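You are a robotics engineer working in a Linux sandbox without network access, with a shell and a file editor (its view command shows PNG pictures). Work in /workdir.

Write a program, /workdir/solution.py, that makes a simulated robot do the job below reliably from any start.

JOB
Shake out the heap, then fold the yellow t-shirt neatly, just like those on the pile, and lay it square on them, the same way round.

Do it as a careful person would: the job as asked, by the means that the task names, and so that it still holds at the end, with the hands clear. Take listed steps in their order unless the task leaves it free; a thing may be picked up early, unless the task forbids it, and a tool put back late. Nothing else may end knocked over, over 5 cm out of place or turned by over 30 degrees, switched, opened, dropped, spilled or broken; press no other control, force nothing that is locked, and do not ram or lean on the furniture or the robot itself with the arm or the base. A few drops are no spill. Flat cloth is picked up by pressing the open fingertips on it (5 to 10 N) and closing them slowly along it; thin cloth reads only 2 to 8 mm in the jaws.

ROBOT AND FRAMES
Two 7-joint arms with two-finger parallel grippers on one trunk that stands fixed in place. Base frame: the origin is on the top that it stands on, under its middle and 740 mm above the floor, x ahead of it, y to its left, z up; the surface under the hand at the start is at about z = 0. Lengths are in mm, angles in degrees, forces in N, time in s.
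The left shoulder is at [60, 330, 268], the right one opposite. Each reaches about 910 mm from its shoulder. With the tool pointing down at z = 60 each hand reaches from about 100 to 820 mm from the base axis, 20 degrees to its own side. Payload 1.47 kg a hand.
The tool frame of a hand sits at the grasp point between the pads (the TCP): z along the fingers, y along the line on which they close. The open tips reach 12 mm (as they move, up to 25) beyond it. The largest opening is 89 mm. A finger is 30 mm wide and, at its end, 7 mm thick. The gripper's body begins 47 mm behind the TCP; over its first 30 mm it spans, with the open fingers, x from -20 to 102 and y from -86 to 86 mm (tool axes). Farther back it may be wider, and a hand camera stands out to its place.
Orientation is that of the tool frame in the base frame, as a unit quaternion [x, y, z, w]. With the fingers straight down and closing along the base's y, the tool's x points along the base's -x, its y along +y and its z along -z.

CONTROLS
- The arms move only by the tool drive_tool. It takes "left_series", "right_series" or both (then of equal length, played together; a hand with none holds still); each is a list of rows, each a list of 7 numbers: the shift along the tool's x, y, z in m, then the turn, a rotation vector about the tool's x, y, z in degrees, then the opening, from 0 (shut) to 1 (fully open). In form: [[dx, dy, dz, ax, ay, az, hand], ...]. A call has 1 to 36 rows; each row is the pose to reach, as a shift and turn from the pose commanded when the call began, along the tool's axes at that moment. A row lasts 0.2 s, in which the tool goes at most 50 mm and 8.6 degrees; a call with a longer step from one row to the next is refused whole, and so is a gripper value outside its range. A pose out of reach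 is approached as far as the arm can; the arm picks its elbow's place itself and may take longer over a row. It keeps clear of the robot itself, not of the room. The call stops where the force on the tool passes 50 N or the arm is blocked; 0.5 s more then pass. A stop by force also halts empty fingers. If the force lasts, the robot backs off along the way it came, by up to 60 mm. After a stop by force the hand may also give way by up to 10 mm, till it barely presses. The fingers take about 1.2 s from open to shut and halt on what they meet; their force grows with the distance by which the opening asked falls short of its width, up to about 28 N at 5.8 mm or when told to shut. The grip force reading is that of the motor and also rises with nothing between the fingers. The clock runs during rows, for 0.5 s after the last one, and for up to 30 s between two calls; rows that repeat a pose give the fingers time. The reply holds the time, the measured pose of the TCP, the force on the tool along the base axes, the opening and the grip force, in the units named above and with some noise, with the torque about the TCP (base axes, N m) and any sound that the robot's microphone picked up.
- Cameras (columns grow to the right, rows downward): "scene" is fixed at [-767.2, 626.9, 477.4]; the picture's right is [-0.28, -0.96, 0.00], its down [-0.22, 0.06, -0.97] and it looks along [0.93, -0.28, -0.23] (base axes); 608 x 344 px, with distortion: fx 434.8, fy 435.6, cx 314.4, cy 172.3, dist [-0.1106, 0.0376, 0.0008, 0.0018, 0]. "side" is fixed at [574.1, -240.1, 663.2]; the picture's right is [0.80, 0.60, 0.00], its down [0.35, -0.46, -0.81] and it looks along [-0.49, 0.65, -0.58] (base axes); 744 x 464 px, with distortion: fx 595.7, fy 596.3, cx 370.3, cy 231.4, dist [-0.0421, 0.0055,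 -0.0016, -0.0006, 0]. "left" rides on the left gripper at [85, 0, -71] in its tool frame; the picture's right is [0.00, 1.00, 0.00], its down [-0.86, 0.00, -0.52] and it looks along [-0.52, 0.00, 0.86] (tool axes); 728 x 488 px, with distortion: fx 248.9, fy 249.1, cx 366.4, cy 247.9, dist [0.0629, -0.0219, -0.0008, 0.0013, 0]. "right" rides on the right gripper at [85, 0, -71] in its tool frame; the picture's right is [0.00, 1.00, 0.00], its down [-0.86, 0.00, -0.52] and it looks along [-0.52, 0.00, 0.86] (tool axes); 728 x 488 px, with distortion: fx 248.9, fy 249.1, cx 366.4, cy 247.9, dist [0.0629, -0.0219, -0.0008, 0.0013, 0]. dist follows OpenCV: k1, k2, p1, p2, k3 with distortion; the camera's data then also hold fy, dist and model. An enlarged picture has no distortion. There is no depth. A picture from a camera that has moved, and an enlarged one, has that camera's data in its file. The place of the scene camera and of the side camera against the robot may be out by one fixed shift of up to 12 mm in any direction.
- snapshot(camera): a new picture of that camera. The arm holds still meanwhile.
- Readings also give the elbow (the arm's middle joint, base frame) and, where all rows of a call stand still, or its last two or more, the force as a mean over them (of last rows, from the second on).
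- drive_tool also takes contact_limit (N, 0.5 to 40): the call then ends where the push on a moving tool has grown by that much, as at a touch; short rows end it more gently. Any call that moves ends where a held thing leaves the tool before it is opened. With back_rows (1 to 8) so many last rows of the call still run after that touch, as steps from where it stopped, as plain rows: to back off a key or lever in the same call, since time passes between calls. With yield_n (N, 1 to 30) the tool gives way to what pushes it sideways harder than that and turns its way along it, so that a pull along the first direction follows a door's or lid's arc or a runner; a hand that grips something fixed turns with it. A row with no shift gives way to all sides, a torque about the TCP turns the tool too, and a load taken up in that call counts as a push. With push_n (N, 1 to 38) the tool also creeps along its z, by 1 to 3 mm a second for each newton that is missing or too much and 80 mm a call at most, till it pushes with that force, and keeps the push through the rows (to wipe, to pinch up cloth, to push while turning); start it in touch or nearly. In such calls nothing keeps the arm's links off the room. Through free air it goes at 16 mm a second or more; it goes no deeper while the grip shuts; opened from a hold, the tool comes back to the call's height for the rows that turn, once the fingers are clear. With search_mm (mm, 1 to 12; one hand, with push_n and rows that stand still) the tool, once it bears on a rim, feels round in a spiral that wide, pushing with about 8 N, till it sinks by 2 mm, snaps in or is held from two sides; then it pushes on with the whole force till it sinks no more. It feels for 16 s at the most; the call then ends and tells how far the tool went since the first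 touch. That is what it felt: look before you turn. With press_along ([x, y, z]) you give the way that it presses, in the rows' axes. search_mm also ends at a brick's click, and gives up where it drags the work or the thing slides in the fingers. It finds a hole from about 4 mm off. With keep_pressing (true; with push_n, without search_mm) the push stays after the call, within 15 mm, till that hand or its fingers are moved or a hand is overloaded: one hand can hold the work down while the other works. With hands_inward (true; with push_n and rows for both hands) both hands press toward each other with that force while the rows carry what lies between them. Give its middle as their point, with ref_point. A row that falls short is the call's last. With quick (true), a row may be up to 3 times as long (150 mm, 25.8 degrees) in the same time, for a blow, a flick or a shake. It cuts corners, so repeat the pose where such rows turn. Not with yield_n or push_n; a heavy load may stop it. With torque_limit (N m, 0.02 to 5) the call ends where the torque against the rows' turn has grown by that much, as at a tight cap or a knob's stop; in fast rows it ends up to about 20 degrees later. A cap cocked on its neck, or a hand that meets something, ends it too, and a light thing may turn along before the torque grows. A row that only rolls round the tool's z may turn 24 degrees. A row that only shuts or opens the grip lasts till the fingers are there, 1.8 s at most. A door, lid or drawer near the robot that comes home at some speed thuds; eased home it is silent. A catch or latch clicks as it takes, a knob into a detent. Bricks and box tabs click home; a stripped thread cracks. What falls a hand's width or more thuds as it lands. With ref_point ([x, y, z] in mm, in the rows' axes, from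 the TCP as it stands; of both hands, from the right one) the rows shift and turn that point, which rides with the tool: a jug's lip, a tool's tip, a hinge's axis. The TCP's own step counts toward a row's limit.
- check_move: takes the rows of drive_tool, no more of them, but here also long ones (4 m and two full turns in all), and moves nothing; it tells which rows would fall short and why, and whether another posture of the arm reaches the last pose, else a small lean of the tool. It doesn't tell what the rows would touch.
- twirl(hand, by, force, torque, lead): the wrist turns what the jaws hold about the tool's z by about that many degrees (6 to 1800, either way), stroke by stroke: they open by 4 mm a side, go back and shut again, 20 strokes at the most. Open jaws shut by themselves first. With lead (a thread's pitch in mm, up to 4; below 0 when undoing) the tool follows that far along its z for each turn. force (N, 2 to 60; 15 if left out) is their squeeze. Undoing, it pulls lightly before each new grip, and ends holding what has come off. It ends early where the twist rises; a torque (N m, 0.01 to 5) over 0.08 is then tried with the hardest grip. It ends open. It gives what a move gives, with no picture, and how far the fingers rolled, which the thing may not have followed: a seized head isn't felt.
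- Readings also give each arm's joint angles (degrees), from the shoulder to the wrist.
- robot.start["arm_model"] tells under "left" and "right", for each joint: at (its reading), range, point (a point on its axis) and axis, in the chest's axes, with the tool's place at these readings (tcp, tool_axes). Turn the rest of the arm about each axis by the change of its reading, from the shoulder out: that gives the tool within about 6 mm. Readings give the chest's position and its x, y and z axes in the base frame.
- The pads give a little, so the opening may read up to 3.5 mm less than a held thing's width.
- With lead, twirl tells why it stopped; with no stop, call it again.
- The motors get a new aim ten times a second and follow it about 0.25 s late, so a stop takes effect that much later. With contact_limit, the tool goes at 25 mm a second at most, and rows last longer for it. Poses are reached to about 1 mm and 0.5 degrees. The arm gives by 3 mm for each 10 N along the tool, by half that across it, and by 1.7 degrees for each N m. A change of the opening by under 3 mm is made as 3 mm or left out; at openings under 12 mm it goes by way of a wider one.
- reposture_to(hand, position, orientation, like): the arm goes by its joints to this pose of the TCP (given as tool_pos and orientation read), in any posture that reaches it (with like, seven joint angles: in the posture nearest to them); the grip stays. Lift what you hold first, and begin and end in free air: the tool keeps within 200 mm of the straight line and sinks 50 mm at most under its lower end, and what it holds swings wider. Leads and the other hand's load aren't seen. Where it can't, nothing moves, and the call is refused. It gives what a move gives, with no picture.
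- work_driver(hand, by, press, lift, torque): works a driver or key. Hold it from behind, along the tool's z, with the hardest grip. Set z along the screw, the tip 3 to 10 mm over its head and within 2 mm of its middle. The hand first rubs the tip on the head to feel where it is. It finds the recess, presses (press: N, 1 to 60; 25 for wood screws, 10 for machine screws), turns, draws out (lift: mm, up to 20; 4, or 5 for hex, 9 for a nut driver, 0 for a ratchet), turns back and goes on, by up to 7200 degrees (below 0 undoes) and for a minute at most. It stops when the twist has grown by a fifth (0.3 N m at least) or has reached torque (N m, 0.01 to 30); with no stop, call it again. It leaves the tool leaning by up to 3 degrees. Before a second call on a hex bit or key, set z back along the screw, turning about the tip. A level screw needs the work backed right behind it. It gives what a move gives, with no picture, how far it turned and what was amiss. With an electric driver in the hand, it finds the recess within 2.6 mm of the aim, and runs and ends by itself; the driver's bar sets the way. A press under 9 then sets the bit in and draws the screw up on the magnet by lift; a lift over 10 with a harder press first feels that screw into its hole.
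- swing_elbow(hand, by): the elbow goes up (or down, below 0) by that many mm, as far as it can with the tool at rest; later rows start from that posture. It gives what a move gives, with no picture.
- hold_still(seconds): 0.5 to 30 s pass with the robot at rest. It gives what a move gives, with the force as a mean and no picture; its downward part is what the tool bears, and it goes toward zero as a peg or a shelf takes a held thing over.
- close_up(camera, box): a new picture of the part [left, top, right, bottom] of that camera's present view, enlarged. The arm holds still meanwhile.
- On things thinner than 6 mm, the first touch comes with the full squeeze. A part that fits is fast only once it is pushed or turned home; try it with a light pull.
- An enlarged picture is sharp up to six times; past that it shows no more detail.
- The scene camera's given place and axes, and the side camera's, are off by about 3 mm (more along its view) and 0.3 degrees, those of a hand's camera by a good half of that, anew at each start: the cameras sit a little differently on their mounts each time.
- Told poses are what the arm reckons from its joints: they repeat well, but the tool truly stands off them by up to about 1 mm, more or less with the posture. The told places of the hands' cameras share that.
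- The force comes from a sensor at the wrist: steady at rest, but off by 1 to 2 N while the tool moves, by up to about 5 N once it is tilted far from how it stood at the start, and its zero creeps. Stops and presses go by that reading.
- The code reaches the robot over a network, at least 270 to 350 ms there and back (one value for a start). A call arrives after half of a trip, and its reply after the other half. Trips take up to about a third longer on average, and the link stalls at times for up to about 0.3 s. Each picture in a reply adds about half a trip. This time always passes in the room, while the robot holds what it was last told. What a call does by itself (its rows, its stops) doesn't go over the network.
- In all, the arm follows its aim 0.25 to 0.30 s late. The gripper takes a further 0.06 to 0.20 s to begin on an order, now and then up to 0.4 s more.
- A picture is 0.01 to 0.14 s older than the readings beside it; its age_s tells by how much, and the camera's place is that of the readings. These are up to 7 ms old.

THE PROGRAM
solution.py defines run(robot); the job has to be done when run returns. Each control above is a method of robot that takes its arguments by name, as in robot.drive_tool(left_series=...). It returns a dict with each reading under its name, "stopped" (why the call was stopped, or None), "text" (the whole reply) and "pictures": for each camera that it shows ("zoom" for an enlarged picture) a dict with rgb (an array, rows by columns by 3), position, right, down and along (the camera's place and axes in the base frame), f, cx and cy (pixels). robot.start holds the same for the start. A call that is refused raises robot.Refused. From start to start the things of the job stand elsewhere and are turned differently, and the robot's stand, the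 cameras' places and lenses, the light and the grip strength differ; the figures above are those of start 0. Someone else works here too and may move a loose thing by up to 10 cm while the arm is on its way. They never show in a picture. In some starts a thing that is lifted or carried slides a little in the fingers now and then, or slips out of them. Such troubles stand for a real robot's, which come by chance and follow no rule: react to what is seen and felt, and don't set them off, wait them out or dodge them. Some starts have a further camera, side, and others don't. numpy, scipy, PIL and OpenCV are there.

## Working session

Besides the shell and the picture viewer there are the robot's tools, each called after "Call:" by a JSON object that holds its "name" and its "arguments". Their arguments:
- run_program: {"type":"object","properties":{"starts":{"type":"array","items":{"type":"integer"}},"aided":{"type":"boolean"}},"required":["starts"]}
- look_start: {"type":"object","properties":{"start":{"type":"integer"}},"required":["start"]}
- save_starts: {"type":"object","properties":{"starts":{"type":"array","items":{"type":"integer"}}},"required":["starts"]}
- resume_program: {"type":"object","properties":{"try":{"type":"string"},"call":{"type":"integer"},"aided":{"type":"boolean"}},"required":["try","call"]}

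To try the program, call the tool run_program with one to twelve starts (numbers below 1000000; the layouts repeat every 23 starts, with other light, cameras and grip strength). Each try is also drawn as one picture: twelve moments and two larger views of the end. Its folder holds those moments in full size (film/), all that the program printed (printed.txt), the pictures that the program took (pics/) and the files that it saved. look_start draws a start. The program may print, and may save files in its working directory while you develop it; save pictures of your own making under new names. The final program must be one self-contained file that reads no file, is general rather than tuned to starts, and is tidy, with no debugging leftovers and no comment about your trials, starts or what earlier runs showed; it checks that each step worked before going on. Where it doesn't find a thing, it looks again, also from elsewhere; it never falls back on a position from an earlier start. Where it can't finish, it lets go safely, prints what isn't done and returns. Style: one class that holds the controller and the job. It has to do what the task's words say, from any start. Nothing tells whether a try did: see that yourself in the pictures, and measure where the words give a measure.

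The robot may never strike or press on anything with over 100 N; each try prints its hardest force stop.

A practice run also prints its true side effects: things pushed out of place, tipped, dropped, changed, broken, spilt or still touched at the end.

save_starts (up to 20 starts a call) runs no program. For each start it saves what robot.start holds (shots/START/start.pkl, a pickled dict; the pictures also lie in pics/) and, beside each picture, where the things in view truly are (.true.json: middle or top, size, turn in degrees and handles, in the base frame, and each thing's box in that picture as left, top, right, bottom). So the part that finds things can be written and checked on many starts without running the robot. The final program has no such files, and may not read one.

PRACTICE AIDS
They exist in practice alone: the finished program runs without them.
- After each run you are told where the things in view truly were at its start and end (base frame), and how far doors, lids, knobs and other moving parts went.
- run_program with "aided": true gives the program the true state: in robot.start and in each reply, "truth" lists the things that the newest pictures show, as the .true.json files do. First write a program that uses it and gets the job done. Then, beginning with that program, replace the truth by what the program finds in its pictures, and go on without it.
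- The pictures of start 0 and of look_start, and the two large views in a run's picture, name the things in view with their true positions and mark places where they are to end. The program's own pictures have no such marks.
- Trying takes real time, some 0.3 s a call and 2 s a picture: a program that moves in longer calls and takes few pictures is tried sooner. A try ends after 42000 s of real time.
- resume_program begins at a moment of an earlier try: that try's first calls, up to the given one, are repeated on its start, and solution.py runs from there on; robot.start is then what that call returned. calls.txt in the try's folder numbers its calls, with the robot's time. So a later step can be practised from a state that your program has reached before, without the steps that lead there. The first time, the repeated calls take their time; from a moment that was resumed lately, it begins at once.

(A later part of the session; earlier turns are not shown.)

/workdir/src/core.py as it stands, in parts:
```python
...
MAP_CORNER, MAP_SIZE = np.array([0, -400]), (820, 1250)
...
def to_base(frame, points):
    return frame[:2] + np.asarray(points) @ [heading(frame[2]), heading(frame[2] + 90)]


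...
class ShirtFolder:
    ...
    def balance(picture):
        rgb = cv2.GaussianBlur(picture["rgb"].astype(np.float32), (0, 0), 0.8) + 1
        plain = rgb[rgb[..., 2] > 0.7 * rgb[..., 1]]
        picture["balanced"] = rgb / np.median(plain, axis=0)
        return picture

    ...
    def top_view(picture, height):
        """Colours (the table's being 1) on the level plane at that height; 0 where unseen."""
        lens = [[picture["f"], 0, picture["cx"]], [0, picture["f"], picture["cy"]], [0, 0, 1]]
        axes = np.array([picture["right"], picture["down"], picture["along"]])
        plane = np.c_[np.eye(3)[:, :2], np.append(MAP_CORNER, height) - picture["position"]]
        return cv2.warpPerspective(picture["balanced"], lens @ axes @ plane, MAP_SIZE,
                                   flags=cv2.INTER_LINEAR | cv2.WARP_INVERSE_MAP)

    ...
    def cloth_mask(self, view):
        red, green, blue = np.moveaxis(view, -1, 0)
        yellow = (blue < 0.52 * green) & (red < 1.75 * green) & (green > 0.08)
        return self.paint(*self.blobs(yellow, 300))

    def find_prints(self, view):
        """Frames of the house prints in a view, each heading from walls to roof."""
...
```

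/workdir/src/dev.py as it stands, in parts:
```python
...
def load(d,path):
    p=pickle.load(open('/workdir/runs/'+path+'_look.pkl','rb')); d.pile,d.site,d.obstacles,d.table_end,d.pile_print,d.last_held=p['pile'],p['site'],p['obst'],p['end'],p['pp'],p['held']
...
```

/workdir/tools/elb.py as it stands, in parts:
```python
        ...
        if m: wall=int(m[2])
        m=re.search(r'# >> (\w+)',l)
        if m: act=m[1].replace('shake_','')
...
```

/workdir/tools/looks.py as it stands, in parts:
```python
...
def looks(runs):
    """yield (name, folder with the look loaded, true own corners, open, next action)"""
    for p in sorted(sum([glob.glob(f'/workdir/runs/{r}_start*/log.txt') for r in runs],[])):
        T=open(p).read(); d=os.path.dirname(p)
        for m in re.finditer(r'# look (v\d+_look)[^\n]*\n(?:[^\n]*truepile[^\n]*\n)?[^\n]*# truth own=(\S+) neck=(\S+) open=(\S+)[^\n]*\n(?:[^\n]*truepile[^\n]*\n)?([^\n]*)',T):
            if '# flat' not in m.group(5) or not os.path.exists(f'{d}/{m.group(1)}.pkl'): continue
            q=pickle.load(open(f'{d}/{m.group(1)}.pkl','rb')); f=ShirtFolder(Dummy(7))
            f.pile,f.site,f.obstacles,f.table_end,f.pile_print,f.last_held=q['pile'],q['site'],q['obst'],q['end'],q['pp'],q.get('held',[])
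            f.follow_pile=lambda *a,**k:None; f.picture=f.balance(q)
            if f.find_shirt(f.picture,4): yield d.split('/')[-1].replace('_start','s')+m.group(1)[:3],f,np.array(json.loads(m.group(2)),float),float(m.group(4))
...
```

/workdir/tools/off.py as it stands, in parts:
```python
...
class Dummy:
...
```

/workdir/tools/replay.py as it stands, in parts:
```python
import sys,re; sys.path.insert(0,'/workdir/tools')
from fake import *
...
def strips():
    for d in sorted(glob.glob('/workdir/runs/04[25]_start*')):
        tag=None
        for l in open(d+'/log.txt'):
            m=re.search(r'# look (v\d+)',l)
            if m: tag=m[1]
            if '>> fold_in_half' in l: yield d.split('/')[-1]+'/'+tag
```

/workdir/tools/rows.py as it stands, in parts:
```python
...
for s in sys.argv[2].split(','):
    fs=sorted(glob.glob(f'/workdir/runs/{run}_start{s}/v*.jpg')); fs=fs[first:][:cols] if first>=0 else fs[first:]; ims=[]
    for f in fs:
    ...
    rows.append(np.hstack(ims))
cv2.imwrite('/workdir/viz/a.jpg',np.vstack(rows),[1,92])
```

```bash
cd /workdir && cat > /tmp/p.py <<'P'
import sys; sys.path.insert(0,'/workdir/tools')
from replay import *
ims=[]
for path in strips():
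    if not path.startswith('045'): continue
    d,t=path.split('/'); k=int(t[1:]); a=f'/workdir/runs/{d}/v{k:02d}_look.jpg'; b=f'/workdir/runs/{d}/v{k+1:02d}_look.pkl'
    import os
    if not os.path.exists(b): continue
    p=pickle.load(open(b,'rb')); v=ShirtFolder.top_view(ShirtFolder.balance(p),12); c=to_base(p['site'],(205,0))-MAP_CORNER; c=c.astype(int)
    B=np.ascontiguousarray(np.clip(v*200,0,255).astype(np.uint8)[c[1]-150:c[1]+150,c[0]-160:c[0]+170,::-1].transpose(1,0,2)[::-1,::-1])
    A=cv2.imread(a); y=int(p['end'][1])+350; c=to_base(p['site'],(70,0)); col=int(y-(c[1]+400)); row=int(730-c[0]); A=cv2.convertScaleAbs(A[row-120:row+110,col-150:col+150],alpha=1.2)
    L=open(f'/workdir/runs/{d}/log.txt').read(); L=L[L.index(f'look {t}_look'):]; L=L[L.index('>> fold_in_half'):]; L=L[L.index('push_n')-150:].split('\n')
    ws=[re.findall(r't(\d+) F\d+ w([\d.]+)',l) for l in L[:8] if ' drive' in l]; print(d,*[' '.join(f't{a}w{b}' for a,b in w)+' |' for w in ws[:5] if len(w)==2])
    im=np.vstack([B,A]); cv2.putText(im,d[9:],(3,16),0,0.6,(0,0,255),2); ims.append(im)
cv2.imwrite('/workdir/viz/c.jpg',cv2.resize(np.vstack([np.hstack(ims[:4]),np.hstack(ims[4:8])]),None,fx=1.3,fy=1.3))
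P
python3 /tmp/p.py
```

```text
045_start1 t28w6.0 t7w5.7 | t12w4.8 t15w3.9 | t40w4.8 t14w3.9 | t43w4.8 t8w3.9 |
045_start11 t8w4.7 t7w4.3 | t35w4.0 t12w4.3 | t41w4.0 t31w4.3 | t42w4.0 t22w4.3 |
045_start13 t18w5.3 t28w3.9 | t12w4.8 t15w3.6 | t41w4.8 t16w3.6 | t43w4.8 t12w3.6 |
045_start16 t13w3.3 t25w4.0 | t12w3.3 t15w4.0 | t41w2.9 t21w4.0 | t42w2.9 t17w4.0 |
045_start16 t13w5.3 t14w5.3 | t16w4.4 t12w4.4 | t41w4.0 t26w4.4 | t43w4.0 t22w4.4 |
045_start20 t4w4.8 t8w6.9 | t22w4.8 t12w6.9 | t41w4.8 t35w6.4 | t42w4.8 t37w6.4 |
045_start21 t8w3.2 t25w6.8 | t23w2.9 t21w4.0 | t41w2.9 t26w4.0 | t43w2.9 t18w4.0 |
045_start22 t28w5.1 t7w6.5 | t12w2.7 t13w4.8 | t41w2.7 t13w4.8 | t43w2.7 t8w4.8 |
```

View /workdir/viz/c.jpg

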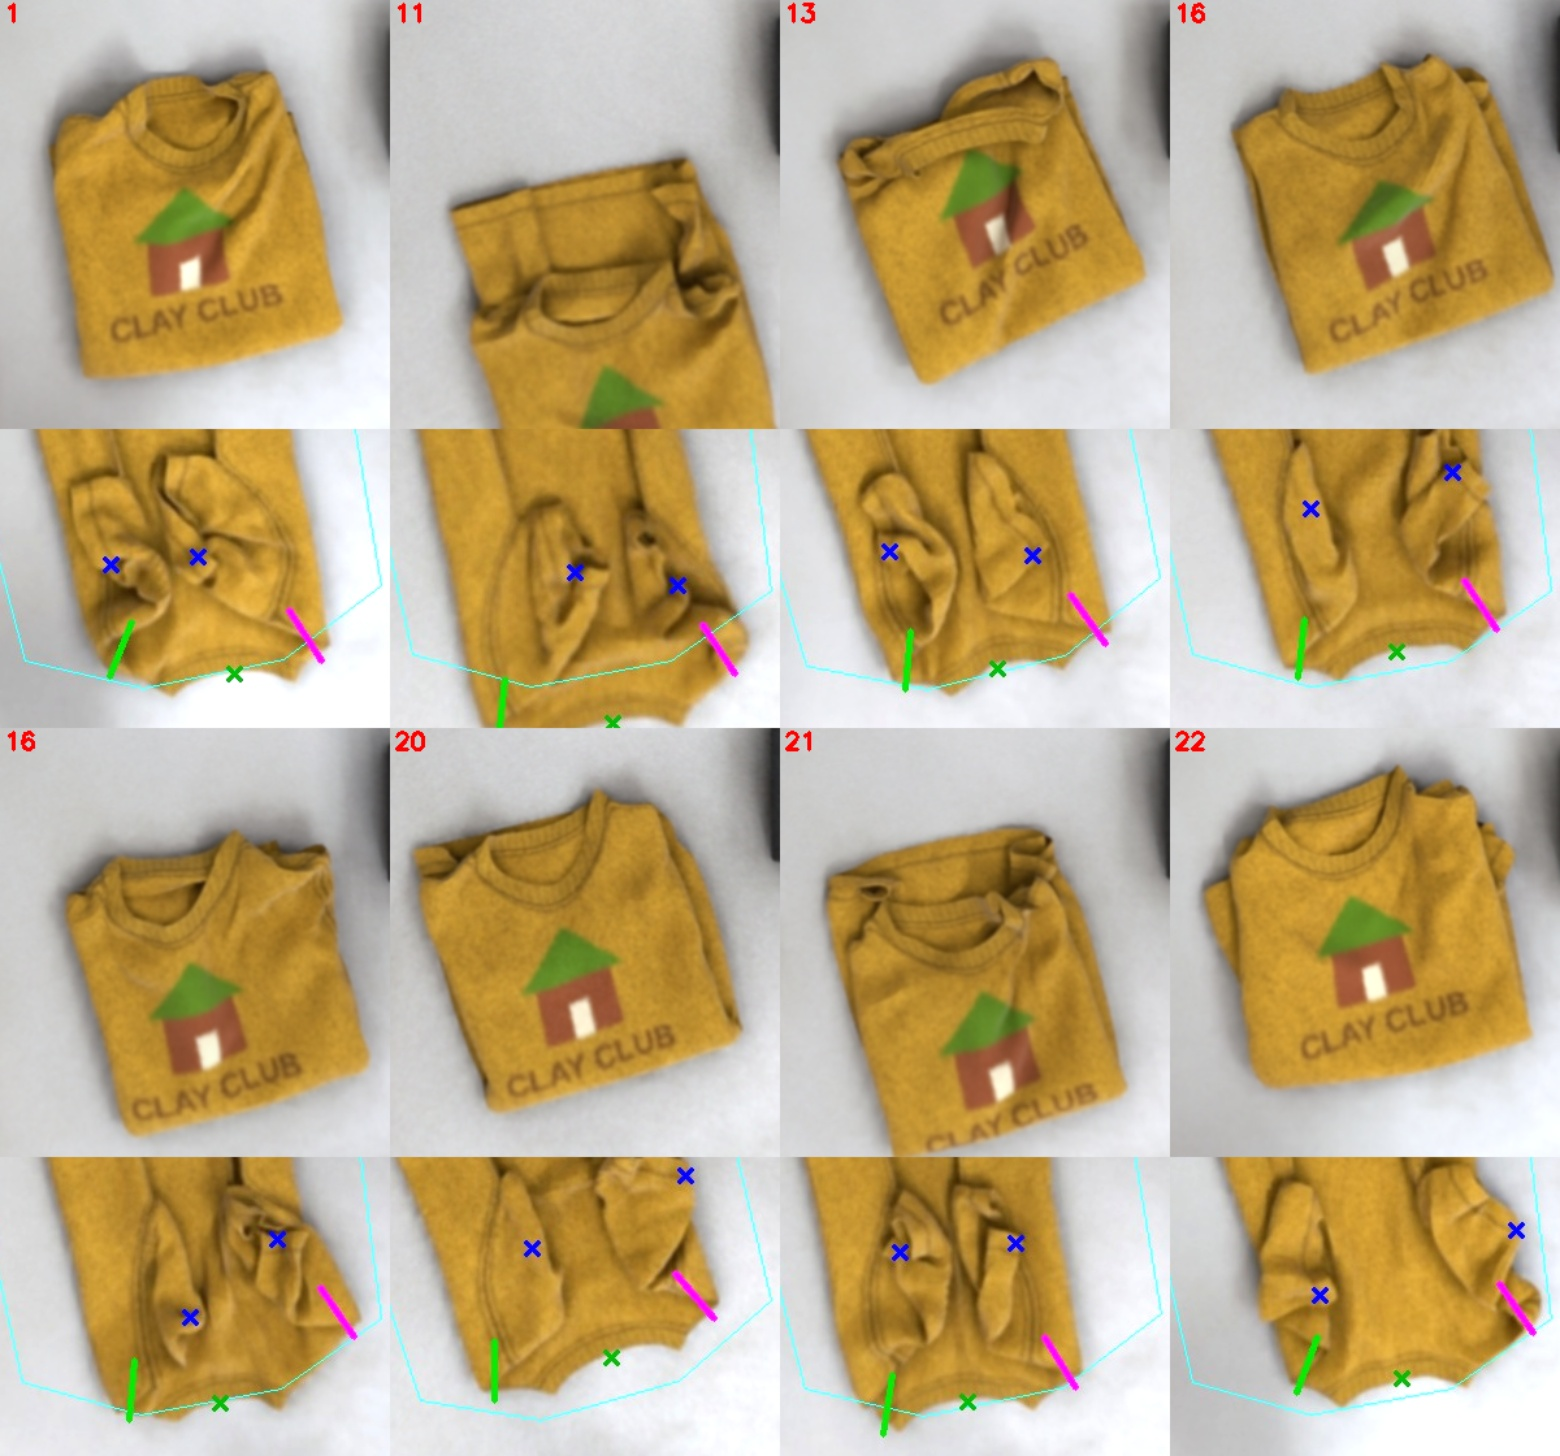

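```bash
cd /workdir && cat > /tmp/q.py <<'P'
import sys; sys.path.insert(0,'/workdir/tools')
from replay import *
import os
f=ShirtFolder(Dummy())
for path in strips():
    d,t=path.split('/'); k=int(t[1:]); b=f'/workdir/runs/{d}/v{k+1:02d}_look.pkl'
    if not os.path.exists(b): continue
    p=pickle.load(open(b,'rb')); v=f.top_view(f.balance(p),22); c=(to_base(p['site'],(220,0))-MAP_CORNER).astype(int)
    w=v[c[1]-130:c[1]+130,c[0]-170:c[0]+150]; m=f.cloth_mask(v)[c[1]-130:c[1]+130,c[0]-170:c[0]+150]
    r=(w[...,0]/np.maximum(w[...,1],.01))[m]; r.sort(); print(d,'R/G low',r[[300,700,1000]].round(2),'median',np.median(r).round(2),'high',r[[-300,-700,-1000,-1500]].round(2),len(f.find_prints(v)))
for d in sorted(glob.glob('/workdir/runs/04[25]_start*')):
    p=pic(sorted(glob.glob(d+'/pics/*_zoom.png'))[3]); v=f.top_view(p,40); ms=f.find_prints(v)
    if not ms: print(d,'none'); continue
    c=(ms[0][:2]-MAP_CORNER).astype(int); w=v[c[1]-70:c[1]+70,c[0]-70:c[0]+70]; r=np.sort((w[...,0]/w[...,1]).ravel()); print(d[-9:],r[[300,700]].round(2),np.median(r).round(2),r[[-300,-700,-1000]].round(2),end=' ; ')
P
python3 /tmp/q.py
```

```text
042_start0 R/G low [0.72 0.74 0.8 ] median 1.34 high [1.86 1.82 1.79 1.66] 1
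042_start2 R/G low [0.69 0.75 0.96] median 1.35 high [1.92 1.79 1.66 1.57] 0
042_start3 R/G low [0.72 0.73 0.79] median 1.34 high [1.89 1.86 1.8  1.59] 1
042_start4 R/G low [0.71 0.74 0.82] median 1.33 high [1.84 1.8  1.77 1.55] 1
042_start7 R/G low [0.72 0.76 0.86] median 1.32 high [1.82 1.8  1.79 1.61] 2
042_start9 R/G low [0.72 0.73 0.79] median 1.32 high [1.84 1.82 1.8  1.7 ] 2
045_start1 R/G low [0.7  0.72 0.75] median 1.33 high [1.81 1.79 1.77 1.62] 1
045_start11 R/G low [0.72 0.75 0.84] median 1.33 high [1.49 1.45 1.43 1.41] 0
045_start13 R/G low [0.71 0.72 0.76] median 1.32 high [1.82 1.78 1.74 1.58] 1
045_start16 R/G low [0.72 0.76 0.83] median 1.33 high [1.79 1.76 1.69 1.53] 1
045_start16 R/G low [0.72 0.75 0.79] median 1.33 high [1.8  1.78 1.76 1.63] 2
045_start20 R/G low [0.7  0.71 0.74] median 1.33 high [1.83 1.81 1.79 1.71] 2
045_start21 R/G low [0.72 0.73 0.77] median 1.33 high [1.81 1.8  1.77 1.66] 2
045_start22 R/G low [0.7  0.71 0.75] median 1.33 high [1.83 1.81 1.8  1.67] 1
42_start0 [0.71 0.74] 1.35 [1.85 1.82 1.77] ; 42_start1 [0.71 0.74] 1.35 [1.87 1.84 1.79] ; 2_start10 [0.71 0.74] 1.34 [1.9  1.86 1.81] ; 2_start12 [0.71 0.74] 1.33 [1.86 1.83 1.78] ; 2_start14 [0.7  0.72] 1.34 [1.89 1.86 1.8 ] ; 2_start19 [0.71 0.73] 1.33 [1.84 1.82 1.77] ; 42_start2 [0.68 0.7 ] 1.36 [1.96 1.92 1.86] ; 42_start3 [0.71 0.73] 1.35 [1.91 1.88 1.83] ; 42_start4 [0.71 0.74] 1.35 [1.88 1.84 1.78] ; 42_start5 [0.71 0.74] 1.35 [1.87 1.85 1.8 ] ; 42_start7 [0.71 0.74] 1.34 [1.86 1.83 1.77] ; 42_start9 [0.71 0.74] 1.34 [1.88 1.85 1.78] ; 45_start1 [0.71 0.74] 1.35 [1.86 1.84 1.78] ; 5_start11 [0.71 0.74] 1.34 [1.86 1.82 1.76] ; 5_start13 [0.71 0.73] 1.34 [1.86 1.83 1.78] ; 5_start15 [0.71 0.74] 1.35 [1.91 1.86 1.81] ; 5_start16 [0.72 0.75] 1.36 [1.88 1.85 1.8 ] ; 5_start17 [0.71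 0.74] 1.35 [1.87 1.85 1.79] ; 5_start18 [0.72 0.75] 1.34 [1.86 1.82 1.76] ; 5_start20 [0.71 0.73] 1.34 [1.88 1.84 1.8 ] ; 5_start21 [0.71 0.74] 1.34 [1.86 1.84 1.78] ; 5_start22 [0.71 0.74] 1.35 [1.89 1.86 1.81] ; 45_start8 [0.71 0.74] 1.34 [1.87 1.84 1.78] ; 45_start9 [0.71 0.74] 1.35 [1.89 1.86 1.79] ; 
```

```bash
cd /workdir && cat tools/rows.py; cat > tools/story.py <<'P'
import sys,re,cv2,numpy as np
# story.py run s1,s2 width cols [first last]: every look with the action that followed
run=sys.argv[1]; w=int(sys.argv[3]); cols=int(sys.argv[4]); a,b=(int(sys.argv[5]),int(sys.argv[6])) if len(sys.argv)>5 else (0,99); rows=[]
for s in sys.argv[2].split(','):
    d=f'/workdir/runs/{run}_start{s}/'; items=[]
    for l in open(d+'log.txt'):
        m=re.search(r'# look (v\d+_look)',l)
        if m: items.append([m[1],'','',''])
        m=re.search(r'# >> (\w+)',l)
        if m and items and not items[-1][1]: items[-1][1]=m[1].replace('shake_','').replace('by_','')
        m=re.search(r'hem odds odds=(\S+)',l)
        if m: items[-1][2]='o'+m[1]
        m=re.search(r'# flat .*crease=\S+ (.*)',l)
        if m:
            k,v=max((x.split('=') for x in m[1].split()),key=lambda x:float(x[1])); items[-1][3]=f'{k}{v}' if float(v)<3 else ''
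    ims=[]
    for t,act,odds,flaw in items[a:b]:
        if act in('pat','stack') and len(sys.argv)<8: continue
        im=cv2.resize(cv2.imread(d+t+'.jpg')[10:610,70:670],(w,w),interpolation=cv2.INTER_AREA); im=cv2.convertScaleAbs(im,alpha=1.15)
        cv2.putText(im,f'{s}/{t[1:3]} {act} {odds}',(2,w-18),0,0.45,(0,0,200),1); cv2.putText(im,flaw,(2,w-4),0,0.45,(0,0,200),1); ims.append(im)
    while len(ims)%cols: ims.append(ims[0]*0)
    rows+=[np.hstack(ims[i:i+cols]) for i in range(0,len(ims),cols)]
cv2.imwrite('/workdir/viz/a.jpg',np.vstack(rows),[1,92])
P
python3 tools/story.py 045 11,13,21 240 8 1 17
```

```text
import sys,glob,cv2,numpy as np
# rows.py run starts [first [cols [width]]]
run=sys.argv[1]; first=int(sys.argv[3]) if len(sys.argv)>3 else 2; cols=int(sys.argv[4]) if len(sys.argv)>4 else 7; w=int(sys.argv[5]) if len(sys.argv)>5 else 270; rows=[]
for s in sys.argv[2].split(','):
    fs=sorted(glob.glob(f'/workdir/runs/{run}_start{s}/v*.jpg')); fs=fs[first:][:cols] if first>=0 else fs[first:]; ims=[]
    for f in fs:
        im=cv2.imread(f); im=im[:,40:680]; im=cv2.resize(im,(w,int(w*630/640)),interpolation=cv2.INTER_AREA); cv2.putText(im,s+' '+f.split('/')[-1][:3],(2,12),0,0.45,(0,0,255),1); ims.append(im)
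    while len(ims)<cols: ims.append(np.zeros((int(w*630/640),w,3),np.uint8))
    rows.append(np.hstack(ims))
cv2.imwrite('/workdir/viz/a.jpg',np.vstack(rows),[1,92])
```

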